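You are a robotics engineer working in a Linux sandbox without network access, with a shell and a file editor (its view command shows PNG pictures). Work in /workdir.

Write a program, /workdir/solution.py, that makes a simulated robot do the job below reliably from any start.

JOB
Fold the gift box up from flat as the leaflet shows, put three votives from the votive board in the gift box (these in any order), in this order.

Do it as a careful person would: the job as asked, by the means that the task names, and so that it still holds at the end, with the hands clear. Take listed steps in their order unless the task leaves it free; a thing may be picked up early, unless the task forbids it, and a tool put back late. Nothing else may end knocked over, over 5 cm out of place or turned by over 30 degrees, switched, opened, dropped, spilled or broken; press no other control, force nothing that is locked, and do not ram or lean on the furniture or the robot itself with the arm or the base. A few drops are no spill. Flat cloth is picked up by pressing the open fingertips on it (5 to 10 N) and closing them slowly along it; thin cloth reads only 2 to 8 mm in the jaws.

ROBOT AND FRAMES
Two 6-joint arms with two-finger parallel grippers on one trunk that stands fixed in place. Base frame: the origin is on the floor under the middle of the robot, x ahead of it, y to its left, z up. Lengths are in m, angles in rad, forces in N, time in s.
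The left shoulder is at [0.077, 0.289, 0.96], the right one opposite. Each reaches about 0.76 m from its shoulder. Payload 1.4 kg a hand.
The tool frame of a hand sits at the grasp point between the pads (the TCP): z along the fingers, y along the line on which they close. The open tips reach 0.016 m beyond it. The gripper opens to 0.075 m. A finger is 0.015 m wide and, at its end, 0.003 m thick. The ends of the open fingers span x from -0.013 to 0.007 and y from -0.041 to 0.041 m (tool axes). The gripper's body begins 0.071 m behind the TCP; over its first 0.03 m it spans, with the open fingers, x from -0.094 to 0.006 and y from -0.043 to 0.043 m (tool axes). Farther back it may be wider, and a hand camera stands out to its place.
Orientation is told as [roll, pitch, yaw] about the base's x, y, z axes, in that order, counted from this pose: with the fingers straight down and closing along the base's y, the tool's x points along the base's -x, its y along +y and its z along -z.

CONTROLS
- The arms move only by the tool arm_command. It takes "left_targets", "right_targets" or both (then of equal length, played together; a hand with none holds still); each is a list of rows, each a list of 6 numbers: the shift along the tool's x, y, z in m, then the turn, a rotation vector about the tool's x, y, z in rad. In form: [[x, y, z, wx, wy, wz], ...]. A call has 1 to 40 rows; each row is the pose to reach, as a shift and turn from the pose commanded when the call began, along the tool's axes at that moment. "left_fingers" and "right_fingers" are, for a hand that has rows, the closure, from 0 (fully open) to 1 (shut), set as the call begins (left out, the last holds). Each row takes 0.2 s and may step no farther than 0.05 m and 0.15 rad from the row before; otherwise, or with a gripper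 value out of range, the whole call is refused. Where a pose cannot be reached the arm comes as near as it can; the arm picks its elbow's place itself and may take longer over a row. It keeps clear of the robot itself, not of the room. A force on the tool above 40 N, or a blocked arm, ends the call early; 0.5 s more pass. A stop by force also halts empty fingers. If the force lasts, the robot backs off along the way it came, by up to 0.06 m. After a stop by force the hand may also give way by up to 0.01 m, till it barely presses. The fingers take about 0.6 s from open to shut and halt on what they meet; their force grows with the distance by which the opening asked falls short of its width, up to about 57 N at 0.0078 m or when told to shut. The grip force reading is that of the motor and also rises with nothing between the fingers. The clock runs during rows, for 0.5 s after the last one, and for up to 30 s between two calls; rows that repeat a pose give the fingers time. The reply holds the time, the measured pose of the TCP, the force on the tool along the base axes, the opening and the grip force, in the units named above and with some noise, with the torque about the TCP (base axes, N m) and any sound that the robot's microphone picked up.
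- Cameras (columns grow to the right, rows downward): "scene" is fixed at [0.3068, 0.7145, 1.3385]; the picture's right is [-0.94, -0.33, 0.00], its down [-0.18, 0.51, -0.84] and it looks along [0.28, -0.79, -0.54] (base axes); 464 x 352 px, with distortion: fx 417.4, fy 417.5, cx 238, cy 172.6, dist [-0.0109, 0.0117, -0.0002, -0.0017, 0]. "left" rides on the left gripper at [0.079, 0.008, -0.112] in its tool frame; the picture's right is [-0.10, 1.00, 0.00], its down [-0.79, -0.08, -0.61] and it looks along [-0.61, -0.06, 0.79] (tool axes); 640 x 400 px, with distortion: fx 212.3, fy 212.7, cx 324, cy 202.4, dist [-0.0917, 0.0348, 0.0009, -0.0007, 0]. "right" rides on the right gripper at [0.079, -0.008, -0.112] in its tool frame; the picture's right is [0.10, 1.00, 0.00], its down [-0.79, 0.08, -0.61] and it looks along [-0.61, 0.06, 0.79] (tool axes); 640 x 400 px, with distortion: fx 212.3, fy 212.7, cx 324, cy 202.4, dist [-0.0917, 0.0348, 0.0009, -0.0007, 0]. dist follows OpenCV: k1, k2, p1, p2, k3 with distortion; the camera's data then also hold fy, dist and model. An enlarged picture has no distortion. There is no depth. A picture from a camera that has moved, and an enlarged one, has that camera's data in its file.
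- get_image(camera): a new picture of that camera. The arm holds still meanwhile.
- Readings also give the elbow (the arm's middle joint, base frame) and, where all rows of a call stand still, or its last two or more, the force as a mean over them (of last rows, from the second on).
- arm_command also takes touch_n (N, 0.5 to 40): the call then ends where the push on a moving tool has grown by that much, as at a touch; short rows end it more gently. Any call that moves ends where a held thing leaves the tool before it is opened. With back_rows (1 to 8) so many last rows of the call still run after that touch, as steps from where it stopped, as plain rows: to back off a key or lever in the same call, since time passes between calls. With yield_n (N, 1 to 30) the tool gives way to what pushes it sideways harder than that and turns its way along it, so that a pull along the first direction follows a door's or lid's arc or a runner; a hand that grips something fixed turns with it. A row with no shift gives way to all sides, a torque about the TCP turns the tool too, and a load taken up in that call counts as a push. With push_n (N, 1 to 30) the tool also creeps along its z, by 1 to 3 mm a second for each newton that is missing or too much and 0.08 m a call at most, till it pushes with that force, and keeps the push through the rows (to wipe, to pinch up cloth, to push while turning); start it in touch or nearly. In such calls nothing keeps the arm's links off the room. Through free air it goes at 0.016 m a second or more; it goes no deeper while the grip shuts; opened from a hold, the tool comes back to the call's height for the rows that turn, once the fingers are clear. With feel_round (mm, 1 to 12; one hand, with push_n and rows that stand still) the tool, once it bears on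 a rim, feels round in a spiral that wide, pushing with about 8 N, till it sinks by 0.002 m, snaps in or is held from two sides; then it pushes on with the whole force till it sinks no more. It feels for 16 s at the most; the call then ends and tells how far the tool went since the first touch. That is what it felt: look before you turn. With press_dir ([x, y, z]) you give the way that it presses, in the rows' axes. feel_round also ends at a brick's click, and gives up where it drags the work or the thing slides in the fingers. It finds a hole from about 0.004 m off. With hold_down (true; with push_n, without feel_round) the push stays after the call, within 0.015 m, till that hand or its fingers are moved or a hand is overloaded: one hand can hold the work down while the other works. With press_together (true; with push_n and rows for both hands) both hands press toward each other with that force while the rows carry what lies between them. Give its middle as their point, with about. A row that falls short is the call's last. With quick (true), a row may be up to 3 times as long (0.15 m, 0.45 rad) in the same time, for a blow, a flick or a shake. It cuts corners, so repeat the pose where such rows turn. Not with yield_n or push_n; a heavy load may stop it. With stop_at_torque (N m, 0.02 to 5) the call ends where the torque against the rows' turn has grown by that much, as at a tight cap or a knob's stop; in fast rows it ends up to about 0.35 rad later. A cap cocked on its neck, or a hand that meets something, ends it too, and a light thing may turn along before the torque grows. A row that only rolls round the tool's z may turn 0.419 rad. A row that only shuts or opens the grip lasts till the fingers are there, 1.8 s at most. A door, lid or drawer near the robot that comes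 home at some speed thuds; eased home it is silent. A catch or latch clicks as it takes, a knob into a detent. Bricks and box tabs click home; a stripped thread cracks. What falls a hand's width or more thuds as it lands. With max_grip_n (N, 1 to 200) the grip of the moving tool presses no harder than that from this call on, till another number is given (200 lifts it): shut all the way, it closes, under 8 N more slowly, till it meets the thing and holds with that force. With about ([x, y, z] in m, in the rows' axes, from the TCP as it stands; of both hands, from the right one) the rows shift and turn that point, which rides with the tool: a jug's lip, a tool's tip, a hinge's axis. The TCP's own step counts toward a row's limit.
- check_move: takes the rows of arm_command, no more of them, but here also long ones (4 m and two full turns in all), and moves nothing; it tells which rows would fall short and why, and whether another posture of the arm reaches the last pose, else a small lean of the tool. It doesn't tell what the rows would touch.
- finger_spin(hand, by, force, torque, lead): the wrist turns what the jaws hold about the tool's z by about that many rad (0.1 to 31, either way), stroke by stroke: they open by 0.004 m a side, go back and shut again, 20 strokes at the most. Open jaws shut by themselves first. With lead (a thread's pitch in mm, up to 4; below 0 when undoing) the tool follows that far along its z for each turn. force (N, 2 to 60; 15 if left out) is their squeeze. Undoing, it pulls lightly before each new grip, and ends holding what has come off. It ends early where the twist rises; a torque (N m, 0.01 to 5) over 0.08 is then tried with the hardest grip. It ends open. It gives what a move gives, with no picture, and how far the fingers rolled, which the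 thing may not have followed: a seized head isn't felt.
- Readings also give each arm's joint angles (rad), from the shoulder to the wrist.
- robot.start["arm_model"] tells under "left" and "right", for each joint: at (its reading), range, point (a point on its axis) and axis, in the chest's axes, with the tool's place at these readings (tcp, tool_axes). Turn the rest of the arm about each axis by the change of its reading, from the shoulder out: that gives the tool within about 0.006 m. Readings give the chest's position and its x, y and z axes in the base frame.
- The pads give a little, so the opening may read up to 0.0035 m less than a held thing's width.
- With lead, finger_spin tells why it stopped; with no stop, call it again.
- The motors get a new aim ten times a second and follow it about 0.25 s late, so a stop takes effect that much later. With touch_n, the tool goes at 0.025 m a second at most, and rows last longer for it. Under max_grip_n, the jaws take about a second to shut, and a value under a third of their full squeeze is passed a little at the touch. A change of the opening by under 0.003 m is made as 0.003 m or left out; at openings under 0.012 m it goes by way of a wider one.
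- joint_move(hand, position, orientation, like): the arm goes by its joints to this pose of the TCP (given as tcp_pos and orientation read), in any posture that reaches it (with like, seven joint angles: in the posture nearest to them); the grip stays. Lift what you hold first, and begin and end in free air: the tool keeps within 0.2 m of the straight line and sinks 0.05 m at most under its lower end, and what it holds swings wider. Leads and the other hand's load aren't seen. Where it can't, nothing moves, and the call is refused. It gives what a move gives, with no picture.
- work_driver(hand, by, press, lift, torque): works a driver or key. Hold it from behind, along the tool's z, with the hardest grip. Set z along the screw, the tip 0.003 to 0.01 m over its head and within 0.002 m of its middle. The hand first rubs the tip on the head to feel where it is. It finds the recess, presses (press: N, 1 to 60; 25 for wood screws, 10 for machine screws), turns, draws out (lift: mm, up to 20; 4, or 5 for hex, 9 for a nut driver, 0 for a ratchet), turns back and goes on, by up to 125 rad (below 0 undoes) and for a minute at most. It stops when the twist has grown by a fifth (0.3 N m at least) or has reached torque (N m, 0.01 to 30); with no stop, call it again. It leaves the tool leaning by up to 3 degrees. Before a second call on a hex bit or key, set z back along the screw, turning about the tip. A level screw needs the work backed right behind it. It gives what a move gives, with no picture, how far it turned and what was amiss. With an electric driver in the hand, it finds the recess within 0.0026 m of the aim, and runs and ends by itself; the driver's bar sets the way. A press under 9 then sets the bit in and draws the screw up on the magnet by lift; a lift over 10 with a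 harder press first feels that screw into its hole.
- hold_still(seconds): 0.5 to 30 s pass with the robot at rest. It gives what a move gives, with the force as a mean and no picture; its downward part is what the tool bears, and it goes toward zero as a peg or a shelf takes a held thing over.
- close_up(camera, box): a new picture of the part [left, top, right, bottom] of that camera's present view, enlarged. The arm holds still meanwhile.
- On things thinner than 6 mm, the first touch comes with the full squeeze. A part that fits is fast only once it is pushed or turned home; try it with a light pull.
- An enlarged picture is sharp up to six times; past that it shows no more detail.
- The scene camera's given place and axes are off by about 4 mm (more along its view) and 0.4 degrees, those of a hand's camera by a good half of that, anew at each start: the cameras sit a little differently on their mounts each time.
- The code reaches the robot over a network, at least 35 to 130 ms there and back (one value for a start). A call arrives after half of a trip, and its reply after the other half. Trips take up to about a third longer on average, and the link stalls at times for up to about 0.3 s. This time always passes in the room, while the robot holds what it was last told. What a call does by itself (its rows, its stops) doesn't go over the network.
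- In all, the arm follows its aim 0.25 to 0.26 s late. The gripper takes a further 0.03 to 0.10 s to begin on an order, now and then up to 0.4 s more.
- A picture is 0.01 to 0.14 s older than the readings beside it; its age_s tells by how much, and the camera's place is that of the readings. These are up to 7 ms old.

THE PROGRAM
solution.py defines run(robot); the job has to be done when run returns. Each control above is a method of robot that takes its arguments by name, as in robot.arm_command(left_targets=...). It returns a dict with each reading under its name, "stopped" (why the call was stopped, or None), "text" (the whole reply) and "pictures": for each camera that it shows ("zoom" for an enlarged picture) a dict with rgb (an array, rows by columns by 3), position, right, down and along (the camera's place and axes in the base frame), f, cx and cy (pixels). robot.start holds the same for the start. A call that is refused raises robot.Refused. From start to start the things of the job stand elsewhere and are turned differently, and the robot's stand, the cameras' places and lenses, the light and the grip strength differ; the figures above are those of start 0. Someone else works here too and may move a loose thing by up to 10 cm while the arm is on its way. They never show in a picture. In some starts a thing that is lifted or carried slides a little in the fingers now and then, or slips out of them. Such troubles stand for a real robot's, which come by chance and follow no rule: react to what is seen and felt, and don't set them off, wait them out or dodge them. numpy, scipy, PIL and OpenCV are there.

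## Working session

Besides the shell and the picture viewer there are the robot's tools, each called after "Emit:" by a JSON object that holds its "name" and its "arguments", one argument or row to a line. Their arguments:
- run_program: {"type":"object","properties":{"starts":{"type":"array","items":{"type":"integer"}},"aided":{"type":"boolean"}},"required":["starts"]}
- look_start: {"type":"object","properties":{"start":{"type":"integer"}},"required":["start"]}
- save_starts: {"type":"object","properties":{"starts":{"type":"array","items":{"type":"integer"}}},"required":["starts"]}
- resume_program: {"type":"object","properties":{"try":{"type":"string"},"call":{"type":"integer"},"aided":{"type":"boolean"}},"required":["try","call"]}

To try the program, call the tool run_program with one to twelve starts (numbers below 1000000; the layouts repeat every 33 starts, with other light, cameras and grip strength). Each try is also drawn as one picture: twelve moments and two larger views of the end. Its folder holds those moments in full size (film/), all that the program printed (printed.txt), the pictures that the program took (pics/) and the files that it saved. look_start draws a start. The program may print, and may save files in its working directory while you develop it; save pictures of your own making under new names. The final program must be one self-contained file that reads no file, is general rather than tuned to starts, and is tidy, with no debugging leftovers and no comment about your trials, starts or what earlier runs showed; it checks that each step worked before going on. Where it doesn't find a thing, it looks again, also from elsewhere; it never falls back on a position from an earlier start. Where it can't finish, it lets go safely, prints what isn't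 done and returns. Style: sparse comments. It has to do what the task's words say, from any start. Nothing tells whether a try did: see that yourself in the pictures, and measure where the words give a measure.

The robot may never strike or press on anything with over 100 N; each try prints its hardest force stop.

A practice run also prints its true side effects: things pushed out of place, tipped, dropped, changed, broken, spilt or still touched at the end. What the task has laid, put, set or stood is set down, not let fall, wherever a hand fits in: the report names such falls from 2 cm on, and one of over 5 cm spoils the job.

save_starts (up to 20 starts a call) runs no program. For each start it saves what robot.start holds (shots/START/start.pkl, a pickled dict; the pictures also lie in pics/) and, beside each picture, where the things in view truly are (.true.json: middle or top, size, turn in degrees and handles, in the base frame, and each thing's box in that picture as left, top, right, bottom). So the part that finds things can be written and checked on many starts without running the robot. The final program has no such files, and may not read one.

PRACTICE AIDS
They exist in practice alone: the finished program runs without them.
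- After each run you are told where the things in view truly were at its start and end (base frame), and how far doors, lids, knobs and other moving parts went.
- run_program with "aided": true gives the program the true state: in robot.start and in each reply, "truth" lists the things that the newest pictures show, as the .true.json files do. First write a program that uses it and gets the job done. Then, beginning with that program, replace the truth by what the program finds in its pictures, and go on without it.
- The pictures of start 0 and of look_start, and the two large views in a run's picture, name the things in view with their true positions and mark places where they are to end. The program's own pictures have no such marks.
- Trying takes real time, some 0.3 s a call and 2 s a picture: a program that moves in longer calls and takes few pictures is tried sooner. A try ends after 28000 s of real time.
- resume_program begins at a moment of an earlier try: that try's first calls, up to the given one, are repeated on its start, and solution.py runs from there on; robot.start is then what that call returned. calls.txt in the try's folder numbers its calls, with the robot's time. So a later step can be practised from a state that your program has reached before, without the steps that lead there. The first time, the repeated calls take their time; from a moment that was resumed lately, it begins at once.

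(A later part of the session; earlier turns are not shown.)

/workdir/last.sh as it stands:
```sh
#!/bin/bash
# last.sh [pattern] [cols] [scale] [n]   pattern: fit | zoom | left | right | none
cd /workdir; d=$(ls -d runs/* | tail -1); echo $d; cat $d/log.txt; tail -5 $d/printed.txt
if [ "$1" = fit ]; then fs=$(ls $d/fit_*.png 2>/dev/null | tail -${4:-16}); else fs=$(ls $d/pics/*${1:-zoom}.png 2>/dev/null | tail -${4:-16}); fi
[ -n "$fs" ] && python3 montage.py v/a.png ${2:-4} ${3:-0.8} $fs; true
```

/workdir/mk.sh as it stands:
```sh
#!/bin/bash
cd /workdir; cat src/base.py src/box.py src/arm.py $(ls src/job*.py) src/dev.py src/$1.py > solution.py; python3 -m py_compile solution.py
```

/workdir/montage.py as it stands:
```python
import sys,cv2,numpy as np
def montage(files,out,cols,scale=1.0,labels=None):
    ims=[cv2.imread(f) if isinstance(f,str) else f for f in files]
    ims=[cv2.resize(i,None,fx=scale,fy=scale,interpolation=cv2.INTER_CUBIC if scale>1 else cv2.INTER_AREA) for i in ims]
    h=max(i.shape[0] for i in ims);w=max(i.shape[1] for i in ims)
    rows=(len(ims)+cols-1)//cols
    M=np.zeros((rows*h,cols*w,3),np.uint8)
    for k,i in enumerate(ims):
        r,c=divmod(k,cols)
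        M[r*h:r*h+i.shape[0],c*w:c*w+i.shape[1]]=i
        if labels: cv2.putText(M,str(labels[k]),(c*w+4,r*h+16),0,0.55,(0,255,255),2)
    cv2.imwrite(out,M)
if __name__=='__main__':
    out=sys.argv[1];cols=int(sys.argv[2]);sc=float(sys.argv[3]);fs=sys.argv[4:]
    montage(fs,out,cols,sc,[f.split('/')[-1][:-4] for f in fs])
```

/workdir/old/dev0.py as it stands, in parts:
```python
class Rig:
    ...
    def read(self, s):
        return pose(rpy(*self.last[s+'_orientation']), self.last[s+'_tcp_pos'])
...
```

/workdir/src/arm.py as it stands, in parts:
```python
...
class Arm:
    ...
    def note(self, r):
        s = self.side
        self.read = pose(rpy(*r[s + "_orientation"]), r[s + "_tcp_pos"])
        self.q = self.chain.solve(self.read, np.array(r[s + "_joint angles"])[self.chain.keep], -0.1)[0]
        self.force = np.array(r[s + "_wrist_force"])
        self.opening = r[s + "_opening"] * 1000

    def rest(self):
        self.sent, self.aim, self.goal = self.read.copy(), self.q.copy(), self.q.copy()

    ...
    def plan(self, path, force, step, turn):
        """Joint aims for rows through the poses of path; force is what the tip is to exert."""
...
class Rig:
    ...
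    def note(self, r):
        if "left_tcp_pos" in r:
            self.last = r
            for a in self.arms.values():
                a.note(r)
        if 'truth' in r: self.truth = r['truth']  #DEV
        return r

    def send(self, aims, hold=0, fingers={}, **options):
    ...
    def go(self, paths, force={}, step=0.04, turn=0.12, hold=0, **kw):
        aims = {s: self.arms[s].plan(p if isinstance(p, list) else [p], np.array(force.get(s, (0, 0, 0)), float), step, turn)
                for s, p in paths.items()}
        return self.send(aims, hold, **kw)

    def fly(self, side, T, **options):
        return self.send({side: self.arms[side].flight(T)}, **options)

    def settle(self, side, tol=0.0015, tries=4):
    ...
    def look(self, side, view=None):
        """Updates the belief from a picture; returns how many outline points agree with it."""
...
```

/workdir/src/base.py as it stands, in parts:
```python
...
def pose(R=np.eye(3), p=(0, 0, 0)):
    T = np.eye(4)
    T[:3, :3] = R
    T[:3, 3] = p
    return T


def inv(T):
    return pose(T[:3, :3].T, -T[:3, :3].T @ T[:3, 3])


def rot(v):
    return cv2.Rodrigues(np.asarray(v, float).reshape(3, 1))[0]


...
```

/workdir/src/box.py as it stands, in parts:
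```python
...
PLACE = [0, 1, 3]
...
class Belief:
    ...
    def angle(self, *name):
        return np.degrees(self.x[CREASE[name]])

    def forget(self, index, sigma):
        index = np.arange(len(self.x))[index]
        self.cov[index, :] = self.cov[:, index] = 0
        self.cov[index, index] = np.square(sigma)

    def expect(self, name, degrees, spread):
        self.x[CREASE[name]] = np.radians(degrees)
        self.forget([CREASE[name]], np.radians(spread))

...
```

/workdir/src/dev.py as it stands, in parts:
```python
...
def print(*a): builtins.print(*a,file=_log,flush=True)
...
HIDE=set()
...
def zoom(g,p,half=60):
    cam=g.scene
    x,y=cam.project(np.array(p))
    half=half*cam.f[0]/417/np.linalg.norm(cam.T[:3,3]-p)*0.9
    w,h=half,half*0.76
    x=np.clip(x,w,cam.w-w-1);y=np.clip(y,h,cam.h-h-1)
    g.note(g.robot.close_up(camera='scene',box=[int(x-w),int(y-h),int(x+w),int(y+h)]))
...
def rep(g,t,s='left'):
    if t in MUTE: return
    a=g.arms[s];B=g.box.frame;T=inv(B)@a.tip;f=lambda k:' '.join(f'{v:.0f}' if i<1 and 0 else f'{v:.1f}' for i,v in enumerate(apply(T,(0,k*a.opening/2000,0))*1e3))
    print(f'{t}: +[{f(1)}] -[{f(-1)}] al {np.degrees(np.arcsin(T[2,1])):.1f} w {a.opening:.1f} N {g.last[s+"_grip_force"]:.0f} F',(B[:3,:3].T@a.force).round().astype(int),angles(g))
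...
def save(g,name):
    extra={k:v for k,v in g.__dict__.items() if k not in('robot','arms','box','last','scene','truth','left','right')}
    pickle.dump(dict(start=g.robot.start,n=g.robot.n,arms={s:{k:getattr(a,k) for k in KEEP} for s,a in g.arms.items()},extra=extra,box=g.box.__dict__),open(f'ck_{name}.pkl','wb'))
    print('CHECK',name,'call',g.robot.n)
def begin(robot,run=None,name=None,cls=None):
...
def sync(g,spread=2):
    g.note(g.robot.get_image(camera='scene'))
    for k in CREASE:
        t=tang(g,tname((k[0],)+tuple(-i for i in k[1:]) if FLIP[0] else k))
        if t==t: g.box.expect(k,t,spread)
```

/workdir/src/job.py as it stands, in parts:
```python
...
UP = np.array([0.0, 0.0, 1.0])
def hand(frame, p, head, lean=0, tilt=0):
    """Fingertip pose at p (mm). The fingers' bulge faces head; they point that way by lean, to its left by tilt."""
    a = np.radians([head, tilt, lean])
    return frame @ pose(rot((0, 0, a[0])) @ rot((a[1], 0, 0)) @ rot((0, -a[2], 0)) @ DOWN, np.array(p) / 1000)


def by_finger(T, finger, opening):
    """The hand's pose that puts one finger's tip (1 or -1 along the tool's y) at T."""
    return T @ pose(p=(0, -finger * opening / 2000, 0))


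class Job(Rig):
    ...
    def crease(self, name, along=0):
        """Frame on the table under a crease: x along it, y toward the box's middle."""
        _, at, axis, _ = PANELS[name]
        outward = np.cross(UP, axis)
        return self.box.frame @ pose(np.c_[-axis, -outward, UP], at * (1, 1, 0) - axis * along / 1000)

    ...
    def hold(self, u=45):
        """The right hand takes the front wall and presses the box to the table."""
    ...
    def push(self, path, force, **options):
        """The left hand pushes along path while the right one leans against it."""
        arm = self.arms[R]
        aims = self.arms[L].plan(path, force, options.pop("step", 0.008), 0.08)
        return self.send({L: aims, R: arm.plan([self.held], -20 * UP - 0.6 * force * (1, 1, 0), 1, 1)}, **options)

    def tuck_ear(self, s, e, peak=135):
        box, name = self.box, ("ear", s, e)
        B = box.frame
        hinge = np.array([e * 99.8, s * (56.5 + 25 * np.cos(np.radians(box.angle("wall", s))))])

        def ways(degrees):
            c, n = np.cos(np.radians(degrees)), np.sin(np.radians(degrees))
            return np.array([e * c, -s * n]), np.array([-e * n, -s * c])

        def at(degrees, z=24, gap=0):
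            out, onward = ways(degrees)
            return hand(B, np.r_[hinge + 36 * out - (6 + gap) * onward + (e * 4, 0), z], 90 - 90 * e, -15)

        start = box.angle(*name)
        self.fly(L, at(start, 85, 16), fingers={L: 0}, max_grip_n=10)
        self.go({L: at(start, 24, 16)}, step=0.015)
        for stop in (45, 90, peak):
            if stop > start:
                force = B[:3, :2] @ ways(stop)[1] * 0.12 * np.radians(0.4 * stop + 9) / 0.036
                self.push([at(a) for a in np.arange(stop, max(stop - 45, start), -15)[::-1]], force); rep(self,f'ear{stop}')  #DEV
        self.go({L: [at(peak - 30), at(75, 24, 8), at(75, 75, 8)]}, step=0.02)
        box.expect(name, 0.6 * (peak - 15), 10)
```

```bash
cd /workdir && ./last.sh fit 2 1
```

```text
runs/066_start12
40 3 15
130: +[-40.8 8.6 23.6] -[-40.8 1.5 22.3] al 10.2 w 7.2 N 12 F [ 0  6 17] bw=145 fw=81 lbe=-17 lfe=-8 box 0.381 0.189 -95
150: +[-41.2 5.5 18.0] -[-41.2 -1.6 16.6] al 11.4 w 7.2 N 11 F [ 1  1 25] bw=148 fw=81 lbe=-24 lfe=-8 box 0.381 0.189 -95
p26: +[-42.6 4.3 15.6] -[-42.6 -3.3 14.7] al 6.6 w 7.7 N 12 F [ 1  0 26] bw=152 fw=81 lbe=-36 lfe=-8 box 0.381 0.189 -95
0.095 0.33
p30: +[-42.6 1.5 9.9] -[-42.6 -6.7 9.7] al 1.0 w 8.2 N 13 F [ 1  2 27] bw=161 fw=81 lbe=-65 lfe=-8 box 0.381 0.189 -95
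0.089 0.3
p33: +[-41.8 2.2 7.8] -[-41.8 -6.0 8.3] al -3.2 w 8.2 N 10 F [ 2  0 33] bw=163 fw=81 lbe=-78 lfe=-8 box 0.381 0.189 -95
0.085 0.26
p36: +[-41.7 1.5 6.2] -[-41.7 -6.4 6.7] al -3.1 w 7.9 N 10 F [ 2  2 38] bw=165 fw=81 lbe=-79 lfe=-8 box 0.381 0.189 -95
0.098 0.28
  TEXT stopped in row 1 (left hand): the force on the tool passed its limit at 40 N (the readings are from after the stop); the commanded pose is now the measured one
back: +[-40.7 8.4 15.7] -[-40.7 1.7 15.8] al -1.4 w 6.7 N 9 F [ 2 -1  8] bw=161 fw=81 lbe=-77 lfe=-8 box 0.381 0.189 -95
  look#289 l 128 0.377 0.193 0.743 -92.0 w-=86 e--=-9 e-+=-9 w+=83 e++=-33 | T bw=95 fw=81 lbe=-41 lfe=-8 box 0.367 0.191 -92
-40 3 15
130: +[-41.0 -18.8 19.6] -[-41.0 -29.7 22.4] al -14.5 w 11.3 N 11 F [ 0 -2 19] bw=95 fw=142 lbe=-40 lfe=-10 box 0.365 0.191 -92
150: +[-41.1 -16.6 16.2] -[-41.1 -27.9 19.5] al -16.2 w 11.8 N 11 F [ 1 -2 26] bw=95 fw=146 lbe=-40 lfe=-20 box 0.365 0.191 -92
p26: +[-40.2 -15.0 15.6] -[-40.2 -28.0 18.2] al -11.0 w 13.2 N 11 F [ 1  1 26] bw=95 fw=149 lbe=-40 lfe=-28 box 0.365 0.191 -92
0.04 0.1
p30: +[-41.1 -17.0 12.9] -[-41.0 -31.0 14.7] al -7.2 w 14.2 N 12 F [ 1  1 32] bw=95 fw=152 lbe=-40 lfe=-37 box 0.365 0.191 -92
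0.039 0.07
p33: +[-41.3 -16.6 10.3] -[-41.2 -31.6 10.8] al -2.1 w 15.1 N 12 F [ 1  0 37] bw=95 fw=156 lbe=-40 lfe=-51 box 0.365 0.191 -92
0.045 0.09
  TEXT stopped in row 2 (left hand): the force on the tool passed its limit at 48 N (the readings are from after the stop); the commanded pose is now the measured one
p36: +[-40.7 -9.6 13.4] -[-40.4 -24.2 13.5] al -0.6 w 14.6 N 8 F [1 1 8] bw=95 fw=160 lbe=-40 lfe=-71 box 0.365 0.191 -92
0.0 0.0
back: +[-40.4 -63.3 45.9] -[-40.5 -65.7 46.0] al -1.3 w 2.4 N 14 F [0 1 6] bw=95 fw=92 lbe=-40 lfe=-34 box 0.357 0.190 -93
  look#314 l 43 0.386 0.185 0.742 -99.7 w-=95 e--=-35 e-+=-11~2 w+=83 e++=-34 | T bw=95 fw=90 lbe=-40 lfe=-34 box 0.383 0.186 -96
CHECK walls call 314
```

```bash
cd /workdir; cat > src/e32.py <<'EOF'
def run(robot):
    g=begin(robot,'066','walls');robot=g.robot;HIDE.update(["rbe","rfe"]);box=g.box
    sync(g);box.expect(('ear',-1,1),-34,3);box.expect(('ear',1,1),-40,3);box.forget(PLACE,(.01,.01,.07))
    g.go({L: hand(box.frame, (-130, -20, 110), 90, 5)});g.look(L)
    g.go({L: hand(box.frame, (-170, 40, 110), 180, 0)})
    g.hold()
    for s in(-1,1): g.tuck_ear(s,-1,140)
    rep(g,'ears');save(g,'ears')
    name=('outer',-1);K=g.crease(name,8);arm=g.arms[L];box=g.box;ra=g.arms[R]
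    def at(r,z,gam,w,f=-1): return by_finger(hand(K,(0,-r,z),180,0,-gam),f,w)
    def F(i,d): return K[:3,1]*i-UP*d
    def d(a): return np.array([np.cos(np.radians(a)),np.sin(np.radians(a))])
    def spot(c1,c2,c3,rho): return (0,1.4)+53.1*d(c1)+6.9*d(c1+c2)+rho*d(c1+c2+c3)+2*d(c1+c2+c3-90)
    B=g.box.frame;P=B@pose(p=(0.045,0,0))
    g.fly(L,at(130,65,30,0),fingers={L:0},max_grip_n=10)
    up=pose(p=(0,0,0.033))@P@pose(rot((0,np.radians(4),0)))@inv(P)@g.held
    g.go({R:g.held})
    g.go({R:up},step=0.012);g.settle(R,0.003,2);rep(g,'lifted',R)
    g.go({L:[at(126,25,30,0),at(114,5,30,0),at(98,5,30,0)]},step=0.01);g.settle(L);rep(g,'under')
    g.go({R:g.held},step=0.008);rep(g,'down',R)
    g.send({R: [q for share in (0.25, 0.5, 0.75, 1) for q in g.arms[R].plan([g.held], share * -20 * UP, 1, 1)]}); rep(g,'held',R);rep(g,'landed')
    save(g,'under')
    for r,z in((95,22),(87,38),(73,53),(58,62)):
        g.push([at(r,z,30,0)],F(0.5,-1));rep(g,f'{r}')
    g.push([at(38,73,30,44)],F(0.5,-1),fingers={L:44},max_grip_n=200);rep(g,'38')
    g.push([at(18,75,30,44),at(3,75,30,44)],F(1.5,-1));rep(g,'3')
    save(g,'up')
    for c2,f in((5,5),(15,7),(30,7),(45,7),(60,8),(75,8),(90,9),(100,9)):
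        r,z=spot(91,c2,min(c2,10),14);n=f*d(90+c2+90)
        g.push([at(r,z,28,44)],F(max(-n[0],2.5),-n[1]));rep(g,f'{c2}: {r:.0f},{z:.0f}')
    zoom(g,K[:3,3]+(0,0,.05),100)
    save(g,'c2')
EOF
./mk.sh e32
```

```text
(no output)
```

Emit:
{"name": "resume_program", "arguments": {
  "try": "066_start12",
  "call": 314,
  "aided": true
}}

```text
start 12: the program ran to its end; ended at 512 s after 49 calls; force stops 2, the hardest at 48 N; side effects: fair box front is still touched; fair box left roll is still touched; fair box left inner is still touched; picture: runs/067_start12/film.png
truly, at the start (base frame, m): gift box middle [0.442, 0.194, 0.741], turned -88.0 degrees; votive middle [0.404, -0.104, 0.769], turned -88.0 degrees; gift box inside top [0.446, 0.194, 0.743], turned -88.0 degrees; votive middle [0.578, -0.098, 0.769], turned -88.0 degrees; votive middle [0.491, -0.101, 0.769], turned -88.0 degrees; gift box front wall middle [0.359, 0.191, 0.741], turned to -0.0 degrees (shut 90.0, open 0.0); gift box right front ear middle [0.365, 0.066, 0.741], turned to -0.0 degrees (shut 90.0, open 0.0); gift box left front ear middle [0.355, 0.315, 0.741], turned to -0.0 degrees (shut 90.0, open 0.0); gift box right outer wall middle [0.447, 0.064, 0.741], turned to 0.0 degrees (shut 90.0, open 0.0); gift box right wall top middle [0.449, 0.034, 0.741], turned to -0.0 degrees (shut 90.0, open 0.0); gift box left outer wall middle [0.436, 0.324, 0.741], turned to 0.0 degrees (shut 90.0, open 0.0); gift box right inner wall middle [0.45, 0.005, 0.741], turned to -0.0 degrees (shut 90.0, open 0.0); gift box left wall top middle [0.435, 0.354, 0.741], turned to -0.0 degrees (shut 90.0, open 0.0); gift box back wall middle [0.525, 0.198, 0.741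], turned to -0.0 degrees (shut 90.0, open 0.0); gift box left inner wall middle [0.434, 0.383, 0.741], turned to -0.0 degrees (shut 90.0, open 0.0); gift box right back ear middle [0.529, 0.073, 0.741], turned to -0.0 degrees (shut 90.0, open 0.0)
truly, at the end (base frame, m): gift box middle [0.387, 0.182, 0.742], turned -96.0 degrees; votive middle [0.404, -0.104, 0.769], turned -88.0 degrees; gift box inside top [0.391, 0.182, 0.743], turned -96.0 degrees; votive middle [0.578, -0.098, 0.769], turned -88.0 degrees; votive middle [0.491, -0.101, 0.769], turned -88.0 degrees; gift box left inner wall middle [0.403, 0.341, 0.774], turned to 1.8 degrees (shut 90.0, open 0.0); gift box left wall top middle [0.403, 0.338, 0.745], turned to 82.8 degrees (shut 90.0, open 0.0); gift box left outer wall middle [0.4, 0.311, 0.741], turned to -0.0 degrees (shut 90.0, open 0.0); gift box left front ear middle [0.366, 0.285, 0.766], turned to 88.6 degrees (shut 90.0, open 0.0); gift box front wall middle [0.331, 0.188, 0.768], turned to 90.7 degrees (shut 90.0, open 0.0); gift box left back ear middle [0.455, 0.3, 0.767], turned to 4.0 degrees (shut 90.0, open 0.0); gift box right front ear middle [0.305, 0.069, 0.767], turned to -33.8 degrees (shut 90.0, open 0.0); gift box right outer wall middle [0.374, 0.053, 0.742], turned to 0.5 degrees (shut 90.0, open 0.0); gift box back wall middle [0.444, 0.176, 0.768], turned to 88.6 degrees (shut 90.0, open 0.0); gift box right wall top middle [0.371, 0.023, 0.742], turned to 0.0 degrees (shut 90.0, open 0.0); gift box right back ear middle [0.448, 0.056, 0.766], turned to -40.5 degrees (shut 90.0, open 0.0)
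truly, parts that move: gift box front wall turns from 90 (shut) to 0 (open) degrees: -0 at the start, -0 to 160 on the way, 90.7 at the end; gift box right front ear turns from 90 (shut) to 0 (open) degrees: -0 at the start, -71.3 to -0 on the way, -33.8 at the end; gift box left front ear turns from 90 (shut) to 0 (open) degrees: -0 at the start, -71.3 to 171.5 on the way, 88.6 at the end; gift box right outer wall turns from 90 (shut) to 0 (open) degrees: 0 at the start, 0 to 0.5 on the way, 0.5 at the end; gift box right wall top turns from 90 (shut) to 0 (open) degrees: -0 at the start, -0 to -0 on the way, 0 at the end; gift box left outer wall turns from 90 (shut) to 0 (open) degrees: 0 at the start, -1.4 to 2.7 on the way, -0 at the end; gift box right inner wall turns from 90 (shut) to 0 (open) degrees: -0 at the start, -0 to -0 on the way, -0 at the end; gift box left wall top turns from 90 (shut) to 0 (open) degrees: -0 at the start, -0 to 90.5 on the way, 82.8 at the end
```

```bash
cd /workdir && ./last.sh zoom 2 1
```

```text
runs/067_start12
  look#317 l 214 0.397 0.190 0.742 -96.0 w-=89 e--=-35 e-+=-33 w+=98 e+-=-41 e++=-41 | T bw=95 fw=90 lbe=-40 lfe=-34 box 0.383 0.186 -96
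  look#320 r 85 0.396 0.190 0.742 -95.9 w-=91 e--=-36 e-+=-34 w+=98 e+-=-41 e++=-41 | T bw=95 fw=90 lbe=-40 lfe=-34 box 0.383 0.186 -96
gripped: +[43.4 -56.9 18.0] -[43.3 -54.5 18.0] al 0.0 w 2.4 N 33 F [1 0 4] bw=95 fw=90 lbe=-40 lfe=-34 box 0.385 0.186 -96
held: +[47.6 -59.6 12.5] -[47.6 -57.2 12.4] al 0.5 w 2.4 N 32 F [ 2 -1 21] bw=95 fw=90 lbe=-40 lfe=-34 box 0.385 0.186 -96
ear45: +[-129.7 -41.4 19.8] -[-129.7 -41.4 19.8] al 1.0 w 0.0 N 0 F [ 0 -3  0] bw=95 fw=90 lbe=-40 lfe=40 box 0.385 0.186 -96
ear90: +[-104.7 -28.7 19.4] -[-104.7 -28.7 19.4] al 1.4 w 0.0 N 0 F [-3  0 -1] bw=95 fw=91 lbe=-40 lfe=91 box 0.385 0.186 -96
ear140: +[-73.1 -48.3 17.1] -[-73.1 -48.3 17.1] al 4.2 w 0.0 N 0 F [-3  4  0] bw=95 fw=91 lbe=-40 lfe=172 box 0.385 0.186 -96
ear45: +[-133.9 42.6 15.7] -[-133.9 42.6 15.7] al -2.1 w 0.0 N 0 F [-2  6 -2] bw=97 fw=92 lbe=17 lfe=89 box 0.384 0.187 -95 t1
ear90: +[-124.5 43.0 21.0] -[-124.5 43.0 21.0] al -5.5 w 0.0 N 0 F [-6  5  0] bw=101 fw=92 lbe=17 lfe=89 low=-1 box 0.384 0.187 -95 t1
ear140: +[-78.7 58.2 26.4] -[-78.7 58.2 26.4] al -7.3 w 0.0 N 0 F [-1  0  2] bw=98 fw=91 lbe=17 lfe=89 lwt=1 box 0.384 0.187 -95
ears: +[-126.9 19.0 65.3] -[-126.9 19.0 65.3] al 0.9 w 0.0 N 0 F [ 1  0 -1] bw=96 fw=92 lbe=4 lfe=89 lwt=1 box 0.378 0.192 -92
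CHECK ears call 336
lifted: +[43.7 -57.3 51.2] -[43.7 -54.9 51.2] al 0.1 w 2.4 N 33 F [ 0  0 -3] bw=95 fw=79 lbe=4 lfe=89 lwt=1 box 0.383 0.185 -96 t11
under: +[-203.6 -10.5 4.9] -[-203.6 -10.5 4.9] al -29.5 w 0.0 N 0 F [-1  0  0] bw=94 fw=80 lbe=4 lfe=89 liw=2 low=2 lwt=2 box 0.383 0.183 -96 t11
down: +[44.9 -56.1 20.3] -[44.9 -53.7 20.3] al 0.0 w 2.4 N 32 F [ 4 -1  1] bw=91 fw=90 lbe=4 lfe=89 liw=7 low=3 lwt=8 box 0.387 0.182 -96 t1
held: +[50.1 -58.5 12.2] -[50.1 -56.1 12.2] al 0.8 w 2.4 N 33 F [ 4 -2 21] bw=91 fw=91 lbe=4 lfe=89 liw=6 low=3 lwt=7 box 0.387 0.182 -96
landed: +[-205.0 -11.2 4.8] -[-205.0 -11.2 4.8] al -29.0 w 0.0 N 0 F [ 0  0 -2] bw=91 fw=91 lbe=4 lfe=89 liw=6 low=3 lwt=7 box 0.387 0.182 -96
CHECK under call 348
95: +[-203.4 -11.5 9.3] -[-203.4 -11.5 9.3] al -28.9 w 0.0 N 0 F [-4  3 -2] bw=91 fw=92 lbe=4 lfe=89 liw=8 low=3 lwt=9 box 0.387 0.182 -96 t1
87: +[-196.9 -11.9 23.5] -[-196.9 -11.9 23.5] al -28.8 w 0.0 N 0 F [-4  3 -2] bw=90 fw=92 lbe=4 lfe=89 liw=14 low=3 lwt=18 box 0.387 0.182 -96 t2
73: +[-182.1 -12.6 39.3] -[-182.1 -12.6 39.3] al -29.2 w 0.0 N 0 F [-4  3 -2] bw=90 fw=92 lbe=4 lfe=89 liw=14 low=3 lwt=40 box 0.387 0.182 -96 t2
58: +[-166.7 -12.7 47.9] -[-166.7 -12.7 47.9] al -29.3 w 0.0 N 0 F [-4  2 -2] bw=89 fw=92 lbe=4 lfe=89 liw=13 low=3 lwt=59 box 0.387 0.182 -96 t2
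38: +[-186.0 -12.4 37.9] -[-147.8 -12.0 59.2] al -29.1 w 43.7 N 0 F [-3  1 -2] bw=89 fw=92 lbe=4 lfe=89 liw=12 low=3 lwt=82 box 0.387 0.182 -96 t2
3: +[-146.7 -14.2 45.5] -[-108.3 -13.5 67.7] al -30.0 w 44.4 N 2 F [-5  2  0] bw=89 fw=91 lbe=4 lfe=89 liw=9 low=3 lwt=85 box 0.387 0.182 -96
CHECK up call 354
5: -2,75: +[-145.7 -14.3 45.4] -[-106.3 -13.9 65.8] al -27.4 w 44.4 N 2 F [-8  1  1] bw=89 fw=91 lbe=4 lfe=89 liw=9 low=3 lwt=85 box 0.387 0.182 -96
15: -7,75: +[-145.1 -14.5 45.3] -[-105.1 -14.0 65.0] al -26.2 w 44.6 N 3 F [-11   1   2] bw=89 fw=91 lbe=4 lfe=89 liw=9 low=3 lwt=85 box 0.387 0.182 -96
30: -12,72: +[-144.8 -14.4 45.1] -[-104.7 -13.7 64.1] al -25.4 w 44.4 N 3 F [-10   2   6] bw=89 fw=91 lbe=4 lfe=89 liw=9 low=3 lwt=85 box 0.387 0.182 -96
45: -16,69: +[-146.1 -13.3 38.1] -[-105.6 -13.0 56.2] al -24.1 w 44.4 N 3 F [-10   1   5] bw=89 fw=91 lbe=4 lfe=89 liw=9 low=2 lwt=85 box 0.387 0.182 -96
60: -20,64: +[-147.1 -12.8 29.8] -[-106.1 -12.8 46.9] al -22.6 w 44.4 N 3 F [-8 -1  7] bw=89 fw=91 lbe=5 lfe=89 liw=9 lwt=88 box 0.387 0.182 -96
75: -21,59: +[-148.6 -11.5 20.5] -[-107.3 -11.8 36.9] al -21.7 w 44.4 N 2 F [-7 -1  6] bw=89 fw=91 lbe=5 lfe=89 liw=6 lwt=89 box 0.387 0.182 -96
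90: -22,54: +[-149.3 -10.7 13.0] -[-108.0 -11.2 29.0] al -21.2 w 44.4 N 2 F [-8 -1  4] bw=89 fw=91 lbe=5 lfe=89 liw=5 lwt=90 box 0.387 0.182 -96
100: -21,50: +[-149.6 -9.9 8.0] -[-108.2 -10.4 24.0] al -21.1 w 44.4 N 2 F [-6  0  3] bw=89 fw=91 lbe=4 lfe=89 liw=2 lwt=90 box 0.387 0.182 -96
CHECK c2 call 363
```

```bash
cd /workdir && python3 - <<'EOF'
s=open('src/job.py').read()
a=s.index("        def at(degrees, z=24, gap=0):")
s=s[:a]+'''        def at(degrees, z=14, gap=0):
            out, onward = ways(degrees)
            T = hand(np.eye(4), np.r_[hinge + 40 * out - (4 + gap) * onward, z], 90 - 90 * e)
            return B @ pose(rot(np.cross(np.r_[onward, 0], UP) * 0.28) @ T[:3, :3], T[:3, 3])

        start = box.angle(*name)
        self.fly(L, at(start, 85, 16), fingers={L: 0}, max_grip_n=10)
        self.go({L: at(start, 14, 16)}, step=0.015)
        for stop in (0, 45, 90, 130, peak):
            if stop > start:
                force = B[:3, :2] @ ways(stop)[1] * (1.5 + stop / 80) + UP * 0.5
                self.push([at(a) for a in np.arange(stop, max(stop - 45, start), -15)[::-1]], force); rep(self,f'ear{stop}')  #DEV
                start = stop
        self.go({L: [at(peak - 30), at(100, 16, 6), at(80, 30, 8), at(80, 75, 8)]}, step=0.02)
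        box.expect(name, 86, 8)
'''
s=s.replace("s * (56.5 + 25 * np.cos(","s * (56.5 + 12 * np.cos(")
open('src/job.py','w').write(s)
s=open('src/e32.py').read()
s=s.replace("g.tuck_ear(s,-1,140)","g.tuck_ear(s,-1,165)").replace("0.033","0.040").replace("crease(name,8)","crease(name,15)")
open('src/e32.py','w').write(s)
EOF
./mk.sh e32
```

```text
(no output)
```

Emit:
{"name": "resume_program", "arguments": {
  "try": "067_start12",
  "call": 314,
  "aided": true
}}

```text
start 12: the program ran to its end; ended at 522 s after 52 calls; force stops 0; side effects: fair box front is still touched; fair box left inner is still touched; picture: runs/068_start12/film.png
truly, at the start (base frame, m): gift box middle [0.442, 0.194, 0.741], turned -88.0 degrees; votive middle [0.404, -0.104, 0.769], turned -88.0 degrees; gift box inside top [0.446, 0.194, 0.743], turned -88.0 degrees; votive middle [0.578, -0.098, 0.769], turned -88.0 degrees; votive middle [0.491, -0.101, 0.769], turned -88.0 degrees; gift box front wall middle [0.359, 0.191, 0.741], turned to -0.0 degrees (shut 90.0, open 0.0); gift box right front ear middle [0.365, 0.066, 0.741], turned to -0.0 degrees (shut 90.0, open 0.0); gift box left front ear middle [0.355, 0.315, 0.741], turned to -0.0 degrees (shut 90.0, open 0.0); gift box right outer wall middle [0.447, 0.064, 0.741], turned to 0.0 degrees (shut 90.0, open 0.0); gift box right wall top middle [0.449, 0.034, 0.741], turned to -0.0 degrees (shut 90.0, open 0.0); gift box left outer wall middle [0.436, 0.324, 0.741], turned to 0.0 degrees (shut 90.0, open 0.0); gift box right inner wall middle [0.45, 0.005, 0.741], turned to -0.0 degrees (shut 90.0, open 0.0); gift box left wall top middle [0.435, 0.354, 0.741], turned to -0.0 degrees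 (shut 90.0, open 0.0); gift box back wall middle [0.525, 0.198, 0.741], turned to -0.0 degrees (shut 90.0, open 0.0); gift box left inner wall middle [0.434, 0.383, 0.741], turned to -0.0 degrees (shut 90.0, open 0.0); gift box right back ear middle [0.529, 0.073, 0.741], turned to -0.0 degrees (shut 90.0, open 0.0)
truly, at the end (base frame, m): gift box middle [0.383, 0.181, 0.741], turned -96.0 degrees; votive middle [0.404, -0.104, 0.769], turned -88.0 degrees; gift box inside top [0.387, 0.181, 0.743], turned -96.0 degrees; votive middle [0.578, -0.098, 0.769], turned -88.0 degrees; votive middle [0.491, -0.101, 0.769], turned -88.0 degrees; gift box left wall top middle [0.394, 0.279, 0.794], turned to 89.5 degrees (shut 90.0, open 0.0); gift box left front ear middle [0.362, 0.28, 0.766], turned to 99.4 degrees (shut 90.0, open 0.0); gift box left outer wall middle [0.394, 0.283, 0.768], turned to 90.7 degrees (shut 90.0, open 0.0); gift box left inner wall middle [0.391, 0.255, 0.78], turned to 34.6 degrees (shut 90.0, open 0.0); gift box front wall middle [0.327, 0.187, 0.768], turned to 90.9 degrees (shut 90.0, open 0.0); gift box left back ear middle [0.428, 0.274, 0.769], turned to 95.1 degrees (shut 90.0, open 0.0); gift box right front ear middle [0.301, 0.069, 0.767], turned to -33.8 degrees (shut 90.0, open 0.0); gift box right outer wall middle [0.369, 0.052, 0.742], turned to 0.1 degrees (shut 90.0, open 0.0); gift box right wall top middle [0.366, 0.022, 0.742], turned to 0.0 degrees (shut 90.0, open 0.0); gift box back wall middle [0.442, 0.175, 0.768], turned to 84.0 degrees (shut 90.0, open 0.0); gift box right back ear middle [0.444, 0.054, 0.765], turned to -38.0 degrees (shut 90.0, open 0.0)
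truly, parts that move: gift box front wall turns from 90 (shut) to 0 (open) degrees: -0 at the start, -0 to 91.5 on the way, 90.9 at the end; gift box right front ear turns from 90 (shut) to 0 (open) degrees: -0 at the start, -33.8 to -0 on the way, -33.8 at the end; gift box left front ear turns from 90 (shut) to 0 (open) degrees: -0 at the start, -33.9 to 172 on the way, 99.4 at the end; gift box right outer wall turns from 90 (shut) to 0 (open) degrees: 0 at the start, 0 to 0.1 on the way, 0.1 at the end; gift box right wall top turns from 90 (shut) to 0 (open) degrees: -0 at the start, -0 to -0 on the way, 0 at the end; gift box left outer wall turns from 90 (shut) to 0 (open) degrees: 0 at the start, 0 to 91 on the way, 90.7 at the end; gift box right inner wall turns from 90 (shut) to 0 (open) degrees: -0 at the start, -0 to -0 on the way, -0 at the end; gift box left wall top turns from 90 (shut) to 0 (open) degrees: -0 at the start, -0 to 89.5 on the way, 89.5 at the end
```

```bash
cd /workdir && ./last.sh zoom 2 1
```

```text
runs/068_start12
  look#317 l 213 0.396 0.190 0.742 -96.1 w-=89 e--=-35 e-+=-34 w+=98 e+-=-41 e++=-40 | T bw=95 fw=90 lbe=-40 lfe=-34 box 0.383 0.186 -96
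  look#320 r 89 0.396 0.190 0.742 -96.0 w-=91 e--=-36 e-+=-34 w+=98 e+-=-41 e++=-40 | T bw=95 fw=90 lbe=-40 lfe=-34 box 0.383 0.186 -96
gripped: +[43.9 -59.5 15.5] -[43.9 -57.1 15.5] al 0.0 w 2.4 N 32 F [-1  1  0] bw=95 fw=90 lbe=-40 lfe=-34 box 0.384 0.186 -96
held: +[49.6 -62.4 8.2] -[49.6 -60.0 8.1] al 0.5 w 2.4 N 33 F [ 0  0 21] bw=95 fw=90 lbe=-40 box 0.384 0.186 -96
ear0: +[-143.8 -56.2 11.0] -[-143.8 -56.2 11.0] al -16.7 w 0.0 N 0 F [ 1 -2  0] bw=95 fw=90 lbe=-40 lfe=9 box 0.384 0.186 -96
ear45: +[-129.9 -33.6 8.6] -[-129.9 -33.6 8.6] al -11.2 w 0.0 N 0 F [-1 -3  0] bw=95 fw=90 lbe=-40 lfe=49 box 0.384 0.186 -96
ear90: +[-96.1 -21.9 11.8] -[-96.1 -21.9 11.8] al 0.9 w 0.0 N 0 F [-1 -1  1] bw=95 fw=90 lbe=-40 lfe=104 box 0.384 0.186 -96
ear130: +[-68.2 -41.7 11.5] -[-68.2 -41.7 11.5] al 13.8 w 0.0 N 0 F [-1 -2  0] bw=95 fw=90 lbe=-40 lfe=156 box 0.384 0.186 -96
ear165: +[-64.2 -52.9 10.3] -[-64.2 -52.9 10.3] al 17.5 w 0.0 N 0 F [-2  6  1] bw=95 fw=90 lbe=-40 lfe=172 box 0.384 0.186 -96
ear0: +[-137.7 51.7 3.8] -[-137.7 51.7 3.8] al 17.8 w 0.0 N 0 F [ 0  4 -1] bw=95 fw=90 lbe=7 lfe=92 box 0.384 0.186 -96
ear45: +[-124.3 11.1 4.5] -[-124.3 11.1 4.5] al 15.5 w 0.0 N 0 F [-3  3  0] bw=92 fw=90 lbe=68 lfe=92 box 0.384 0.186 -96
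ear90: +[-92.3 -2.5 5.9] -[-92.3 -2.5 5.9] al 3.5 w 0.0 N 0 F [-2  1  0] bw=91 fw=90 lbe=100 lfe=94 box 0.384 0.186 -96
ear130: +[-64.6 15.7 9.6] -[-64.6 15.7 9.6] al -9.1 w 0.0 N 0 F [ 0  1 -1] bw=86 fw=90 lbe=134 lfe=92 box 0.384 0.186 -96
ear165: +[-62.3 49.9 14.4] -[-62.3 49.9 14.4] al -17.6 w 0.0 N 0 F [-2  0  1] bw=81 fw=90 lbe=172 lfe=92 box 0.384 0.186 -96
ears: +[-119.1 14.1 65.1] -[-119.1 14.1 65.1] al 3.8 w 0.0 N 0 F [ 0  0 -2] bw=81 fw=90 lbe=90 lfe=92 box 0.384 0.186 -96
CHECK ears call 340
lifted: +[48.2 -60.4 51.6] -[48.2 -58.0 51.6] al 0.5 w 2.4 N 33 F [-2  0 -2] bw=81 fw=79 lfe=92 box 0.379 0.184 -96 t12
under: +[-200.7 -14.8 4.0] -[-200.7 -14.8 4.0] al -30.1 w 0.0 N 0 F [ 0  0 -1] bw=81 fw=79 lbe=90 lfe=92 liw=1 low=3 lwt=1 box 0.379 0.179 -97 t12
down: +[49.2 -60.4 16.1] -[49.2 -58.0 16.1] al 0.4 w 2.4 N 33 F [ 5 -2  2] bw=81 fw=91 lbe=90 lfe=92 liw=4 low=8 lwt=4 box 0.383 0.180 -96 t1
held: +[52.7 -63.6 9.2] -[52.7 -61.2 9.1] al 1.2 w 2.4 N 32 F [ 4 -1 20] bw=81 fw=91 lbe=90 lfe=92 liw=4 low=8 lwt=4 box 0.383 0.181 -96
landed: +[-201.8 -13.5 4.4] -[-201.8 -13.5 4.4] al -30.1 w 0.0 N 0 F [-1  0  0] bw=81 fw=91 lbe=90 lfe=92 liw=4 low=8 lwt=4 box 0.383 0.181 -96
CHECK under call 351
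95: +[-199.5 -14.4 10.8] -[-199.5 -14.4 10.8] al -30.0 w 0.0 N 0 F [-3  3 -2] bw=81 fw=91 lbe=90 lfe=92 liw=4 low=9 lwt=5 box 0.383 0.181 -96
87: +[-193.6 -14.9 26.9] -[-193.6 -14.9 26.9] al -29.9 w 0.0 N 0 F [-4  3 -1] bw=81 fw=92 lbe=90 lfe=92 liw=8 low=15 lwt=9 box 0.383 0.181 -96
73: +[-183.0 -14.6 44.2] -[-183.0 -14.6 44.2] al -29.5 w 0.0 N 0 F [-5  3  0] bw=81 fw=91 lbe=90 lfe=92 liw=11 low=22 lwt=12 box 0.383 0.181 -96
58: +[-169.7 -14.5 53.9] -[-169.7 -14.5 53.9] al -29.1 w 0.0 N 0 F [-5  2  0] bw=81 fw=91 lbe=90 lfe=92 liw=14 low=23 lwt=25 box 0.383 0.181 -96
38: +[-185.2 -16.6 42.3] -[-146.5 -16.3 64.0] al -29.3 w 44.4 N 0 F [-4  2 -1] bw=81 fw=91 lbe=90 lfe=92 liw=8 low=43 lwt=24 box 0.383 0.181 -96
3: +[-140.1 -24.2 45.8] -[-102.2 -23.2 68.9] al -31.3 w 44.4 N 0 F [-2  1  0] bw=81 fw=91 lbe=90 lfe=92 liw=4 low=83 lwt=18 box 0.383 0.181 -96
CHECK up call 357
5: -2,75: +[-127.0 -26.7 47.1] -[-89.0 -25.4 69.7] al -30.7 w 44.2 N 0 F [-4  2  0] bw=81 fw=91 lbe=91 lfe=92 liw=5 low=91 lwt=24 box 0.383 0.181 -96
15: -7,75: +[-123.0 -26.7 45.3] -[-84.9 -25.4 67.7] al -30.4 w 44.2 N 0 F [-6  3  2] bw=81 fw=91 lbe=93 lfe=99 liw=9 low=91 lwt=33 box 0.383 0.181 -96
30: -12,72: +[-121.3 -26.8 43.8] -[-83.1 -25.4 66.0] al -30.2 w 44.2 N 0 F [-6  2  2] bw=81 fw=91 lbe=94 lfe=103 liw=9 low=91 lwt=40 box 0.383 0.181 -96
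45: -16,69: +[-118.8 -26.1 40.0] -[-80.4 -24.9 62.2] al -30.0 w 44.4 N 0 F [-5  2  3] bw=81 fw=91 lbe=94 lfe=104 liw=9 low=91 lwt=55 box 0.383 0.181 -96
60: -20,64: +[-117.6 -25.5 35.4] -[-78.9 -24.5 57.2] al -29.4 w 44.4 N 0 F [-4 -1  6] bw=81 fw=91 lbe=94 lfe=104 liw=9 low=91 lwt=71 box 0.383 0.181 -96
75: -21,59: +[-118.1 -25.5 32.8] -[-79.1 -24.5 54.4] al -29.1 w 44.6 N 1 F [-2 -1  9] bw=82 fw=91 lbe=95 lfe=104 liw=11 low=91 lwt=77 box 0.383 0.181 -96
90: -22,54: +[-118.0 -25.5 30.1] -[-79.0 -24.5 51.7] al -29.0 w 44.6 N 1 F [-3 -1 12] bw=83 fw=91 lbe=95 lfe=104 liw=15 low=91 lwt=84 box 0.383 0.181 -96
100: -21,50: +[-114.6 -26.0 25.7] -[-75.4 -24.9 47.7] al -29.3 w 44.9 N 2 F [-1  1 10] bw=84 fw=91 lbe=95 lfe=103 liw=24 low=91 lwt=88 box 0.383 0.181 -96
CHECK c2 call 366
```

```bash
cd /workdir; cat > src/e33.py <<'EOF'
def run(robot):
    g=begin(robot,'068','c2');robot=g.robot;HIDE.update(["rbe","rfe"]);box=g.box
    name=('outer',-1);K=g.crease(name,15);arm=g.arms[L];box=g.box;ra=g.arms[R]
    def at(r,z,gam,w,f=-1): return by_finger(hand(K,(0,-r+5,z+9),180,0,-gam),f,w)
    def F(i,d): return K[:3,1]*i-UP*d
    for r,z,gam,w,fi,fd in((-22,47,18,36,2,8),(-22,45,8,29,2,8),(-22,36,5,27,2,6),(-22,27,3,26,1,5),(-21,18,0,24,1,4)):
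        g.push([at(r,z,gam,w)],F(fi,fd),fingers={L:w},max_grip_n=200);rep(g,f'{r:.0f},{z:.0f}')
    zoom(g,K[:3,3]+(0,0,.05),100)
    save(g,'over')
    for w,N in((19,200),(15,200),(11,15),(10,30),(10,50)):
        g.push([at(2-w,18,0,w)],F(1,4),fingers={L:w if N==200 else 0},max_grip_n=N,hold=4);rep(g,f'w{w}')
    zoom(g,K[:3,3]+(0,0,.05),100)
    save(g,'shut')
    g.push([at(-13,18,0,20)],F(0,0),fingers={L:20},max_grip_n=200,hold=2);rep(g,'loose')
EOF
./mk.sh e33
```

```text
(no output)
```

Emit:
{"name": "resume_program", "arguments": {
  "try": "068_start12",
  "call": 366,
  "aided": true
}}

```text
start 12: the program ran to its end; ended at 538 s after 13 calls; force stops 0; side effects: fair box front is still touched; picture: runs/069_start12/film.png
truly, at the start (base frame, m): gift box middle [0.442, 0.194, 0.741], turned -88.0 degrees; votive middle [0.404, -0.104, 0.769], turned -88.0 degrees; gift box inside top [0.446, 0.194, 0.743], turned -88.0 degrees; votive middle [0.578, -0.098, 0.769], turned -88.0 degrees; votive middle [0.491, -0.101, 0.769], turned -88.0 degrees; gift box front wall middle [0.359, 0.191, 0.741], turned to -0.0 degrees (shut 90.0, open 0.0); gift box right front ear middle [0.365, 0.066, 0.741], turned to -0.0 degrees (shut 90.0, open 0.0); gift box left front ear middle [0.355, 0.315, 0.741], turned to -0.0 degrees (shut 90.0, open 0.0); gift box right outer wall middle [0.447, 0.064, 0.741], turned to 0.0 degrees (shut 90.0, open 0.0); gift box right wall top middle [0.449, 0.034, 0.741], turned to -0.0 degrees (shut 90.0, open 0.0); gift box left outer wall middle [0.436, 0.324, 0.741], turned to 0.0 degrees (shut 90.0, open 0.0); gift box right inner wall middle [0.45, 0.005, 0.741], turned to -0.0 degrees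 (shut 90.0, open 0.0); gift box left wall top middle [0.435, 0.354, 0.741], turned to -0.0 degrees (shut 90.0, open 0.0); gift box back wall middle [0.525, 0.198, 0.741], turned to -0.0 degrees (shut 90.0, open 0.0); gift box left inner wall middle [0.434, 0.383, 0.741], turned to -0.0 degrees (shut 90.0, open 0.0); gift box right back ear middle [0.529, 0.073, 0.741], turned to -0.0 degrees (shut 90.0, open 0.0)
truly, at the end (base frame, m): gift box middle [0.384, 0.181, 0.742], turned -96.0 degrees; gift box inside top [0.388, 0.18, 0.744], turned -96.0 degrees; votive middle [0.578, -0.098, 0.769], turned -88.0 degrees; votive middle [0.491, -0.101, 0.769], turned -88.0 degrees; gift box left wall top middle [0.395, 0.28, 0.796], turned to 76.9 degrees (shut 90.0, open 0.0); gift box left front ear middle [0.364, 0.284, 0.767], turned to 89.5 degrees (shut 90.0, open 0.0); gift box left inner wall middle [0.394, 0.277, 0.77], turned to 102.1 degrees (shut 90.0, open 0.0); gift box left outer wall middle [0.395, 0.284, 0.769], turned to 89.6 degrees (shut 90.0, open 0.0); gift box front wall middle [0.328, 0.187, 0.768], turned to 90.5 degrees (shut 90.0, open 0.0); gift box left back ear middle [0.428, 0.277, 0.769], turned to 89.5 degrees (shut 90.0, open 0.0); gift box right front ear middle [0.3, 0.069, 0.767], turned to -33.8 degrees (shut 90.0, open 0.0); gift box right outer wall middle [0.369, 0.052, 0.742], turned to 0.8 degrees (shut 90.0, open 0.0); gift box right wall top middle [0.366, 0.022, 0.743], turned to 0.0 degrees (shut 90.0, open 0.0); gift box back wall middle [0.441, 0.174, 0.769], turned to 86.2 degrees (shut 90.0, open 0.0); gift box right back ear middle [0.443, 0.054, 0.767], turned to -37.9 degrees (shut 90.0, open 0.0); gift box right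 inner wall middle [0.363, -0.007, 0.743], turned to -0.0 degrees (shut 90.0, open 0.0)
truly, parts that move: gift box front wall turns from 90 (shut) to 0 (open) degrees: -0 at the start, -0 to 91.5 on the way, 90.5 at the end; gift box right front ear turns from 90 (shut) to 0 (open) degrees: -0 at the start, -33.8 to -0 on the way, -33.8 at the end; gift box left front ear turns from 90 (shut) to 0 (open) degrees: -0 at the start, -33.9 to 172 on the way, 89.5 at the end; gift box right outer wall turns from 90 (shut) to 0 (open) degrees: 0 at the start, 0 to 0.8 on the way, 0.8 at the end; gift box right wall top turns from 90 (shut) to 0 (open) degrees: -0 at the start, -0 to -0 on the way, 0 at the end; gift box left outer wall turns from 90 (shut) to 0 (open) degrees: 0 at the start, 0 to 91 on the way, 89.6 at the end; gift box right inner wall turns from 90 (shut) to 0 (open) degrees: -0 at the start, -0 to -0 on the way, -0 at the end; gift box left wall top turns from 90 (shut) to 0 (open) degrees: -0 at the start, -0 to 98.4 on the way, 76.9 at the end
```

```bash
cd /workdir && ./last.sh zoom 2 1
```

```text
runs/069_start12
-22,47: +[-100.4 -26.4 24.5] -[-66.6 -26.4 36.8] al -19.9 w 36.0 N 1 F [0 2 0] bw=86 fw=91 lbe=89 lfe=89 liw=31 low=88 lwt=95 box 0.383 0.181 -96
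-22,45: +[-97.8 -25.8 29.3] -[-69.3 -25.8 34.2] al -9.9 w 29.0 N 1 F [0 1 2] bw=86 fw=91 lbe=89 lfe=89 liw=38 low=88 lwt=98 box 0.383 0.181 -96
-22,36: +[-96.9 -26.0 27.9] -[-70.7 -25.9 30.9] al -6.5 w 26.4 N 2 F [-1  1  4] bw=86 fw=91 lbe=90 lfe=89 liw=45 low=88 lwt=98 box 0.383 0.181 -96
-22,27: +[-97.5 -25.9 23.3] -[-71.1 -25.8 25.3] al -4.4 w 26.4 N 2 F [-1  0  4] bw=86 fw=91 lbe=90 lfe=90 liw=50 low=89 lwt=98 box 0.383 0.181 -96
-21,18: +[-96.9 -25.1 19.3] -[-74.1 -25.1 19.7] al -1.0 w 22.8 N 2 F [-1 -1  4] bw=86 fw=91 lbe=90 lfe=90 liw=60 low=89 lwt=98 box 0.383 0.181 -96
CHECK over call 372
w19: +[-98.1 -25.0 17.6] -[-77.5 -24.9 17.9] al -0.8 w 20.6 N 14 F [0 1 6] bw=86 fw=91 lbe=90 lfe=90 liw=70 low=89 lwt=92 box 0.383 0.181 -96
  TEXT stopped in row 3 (left hand): the held thing left the tool; the commanded pose is now the measured one
w15: +[-98.8 -23.6 14.1] -[-83.7 -23.5 14.2] al -0.4 w 15.1 N 0 F [0 0 0] bw=86 fw=91 lbe=90 lfe=90 liw=105 low=90 lwt=70 box 0.383 0.181 -96
w11: +[-97.9 -23.5 14.8] -[-89.0 -23.4 14.8] al -0.2 w 8.9 N 24 F [ 1 -2 -5] bw=86 fw=91 lbe=90 lfe=90 liw=107 low=90 lwt=74 box 0.383 0.181 -96
w10: +[-97.8 -23.2 14.9] -[-89.2 -23.1 14.9] al -0.2 w 8.6 N 37 F [ 1 -1 -6] bw=86 fw=91 lbe=90 lfe=90 liw=107 low=90 lwt=73 box 0.384 0.181 -96
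w10: +[-97.9 -22.6 15.2] -[-89.3 -22.6 15.2] al -0.2 w 8.6 N 37 F [ 1 -1 -6] bw=86 fw=91 lbe=90 lfe=90 liw=107 low=90 lwt=73 box 0.384 0.181 -96
CHECK shut call 378
loose: +[-105.5 -19.9 27.3] -[-85.8 -20.0 27.3] al 0.0 w 19.7 N 0 F [ 0  0 -1] bw=86 fw=90 lbe=90 lfe=90 liw=102 low=90 lwt=77 box 0.384 0.181 -96
```

```bash
cd /workdir && tail -12 runs/069*/calls.txt | cut -c1-400; grep -ril "click" runs/069* | head; cat runs/069*/printed.txt | tail
```

```text
368 524.6 s arm_command
369 525.6 s arm_command
370 526.7 s arm_command
371 527.8 s arm_command
372 527.9 s close_up
373 529.6 s arm_command
374 531.0 s arm_command
375 533.3 s arm_command
376 534.9 s arm_command
377 536.5 s arm_command
378 536.7 s close_up
379 538.0 s arm_command
```

View /workdir/v/a.png

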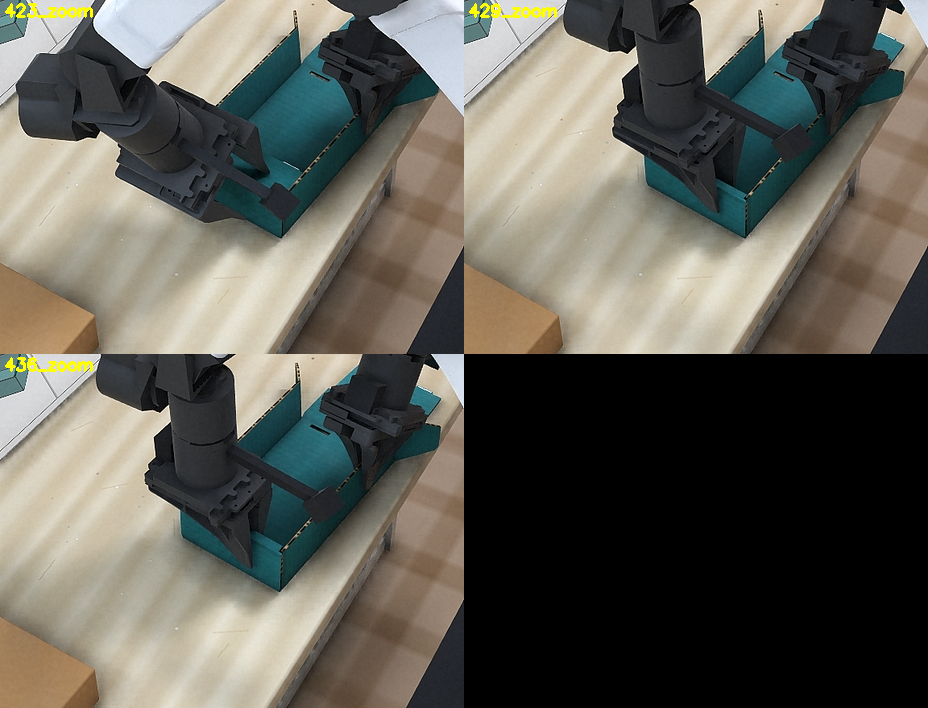

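```bash
cd /workdir && cat > src/e34.py <<'EOF'
def run(robot):
    g=begin(robot,'069','shut');robot=g.robot;HIDE.update(["rbe","rfe"]);box=g.box
    name=('outer',-1);K=g.crease(name,15);arm=g.arms[L];box=g.box;ra=g.arms[R]
    def at(r,z,gam,w,f=-1): return by_finger(hand(K,(0,-r+5,z),180,0,-gam),f,w)
    def F(i,d): return K[:3,1]*i-UP*d
    print([k for k in g.last]);print(g.last['text'])
    g.push([at(-18,18,0,30)],F(0,0),fingers={L:30},max_grip_n=200,hold=2);rep(g,'loose')
    g.go({L:at(-18,80,0,30)},step=.02);rep(g,'up')
    T=arm.read.copy();print(T[:3,3],arm.sent[:3,3])
    o=g.last['left_orientation'];p=g.last['left_tcp_pos']
    r=g.note(robot.joint_move(hand=L,position=p,orientation=o,like=g.last['left_joint angles']));print(r['text']);print(arm.read[:3,3]-T[:3,3])
    arm.rest();arm.sent=T
    K=g.crease(name,0)
    def on(z): return hand(K,(0,8.5,z),90,0,0)
    g.fly(L,on(75),fingers={L:30});g.settle(L);rep(g,'over')
    zoom(g,K[:3,3]+(0,0,.05),60)
    g.go({L:on(56)},step=.005);rep(g,'touch')
    for f in (8,15,22,28):
        r=g.push([on(56)],F(0,f),hold=1);rep(g,f'p{f}')
    print(r['text'])
    zoom(g,K[:3,3]+(0,0,.05),60)
    g.go({L:on(90)},step=.01);rep(g,'off')
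    save(g,'end1')
EOF
./mk.sh e34
```

```text
(no output)
```

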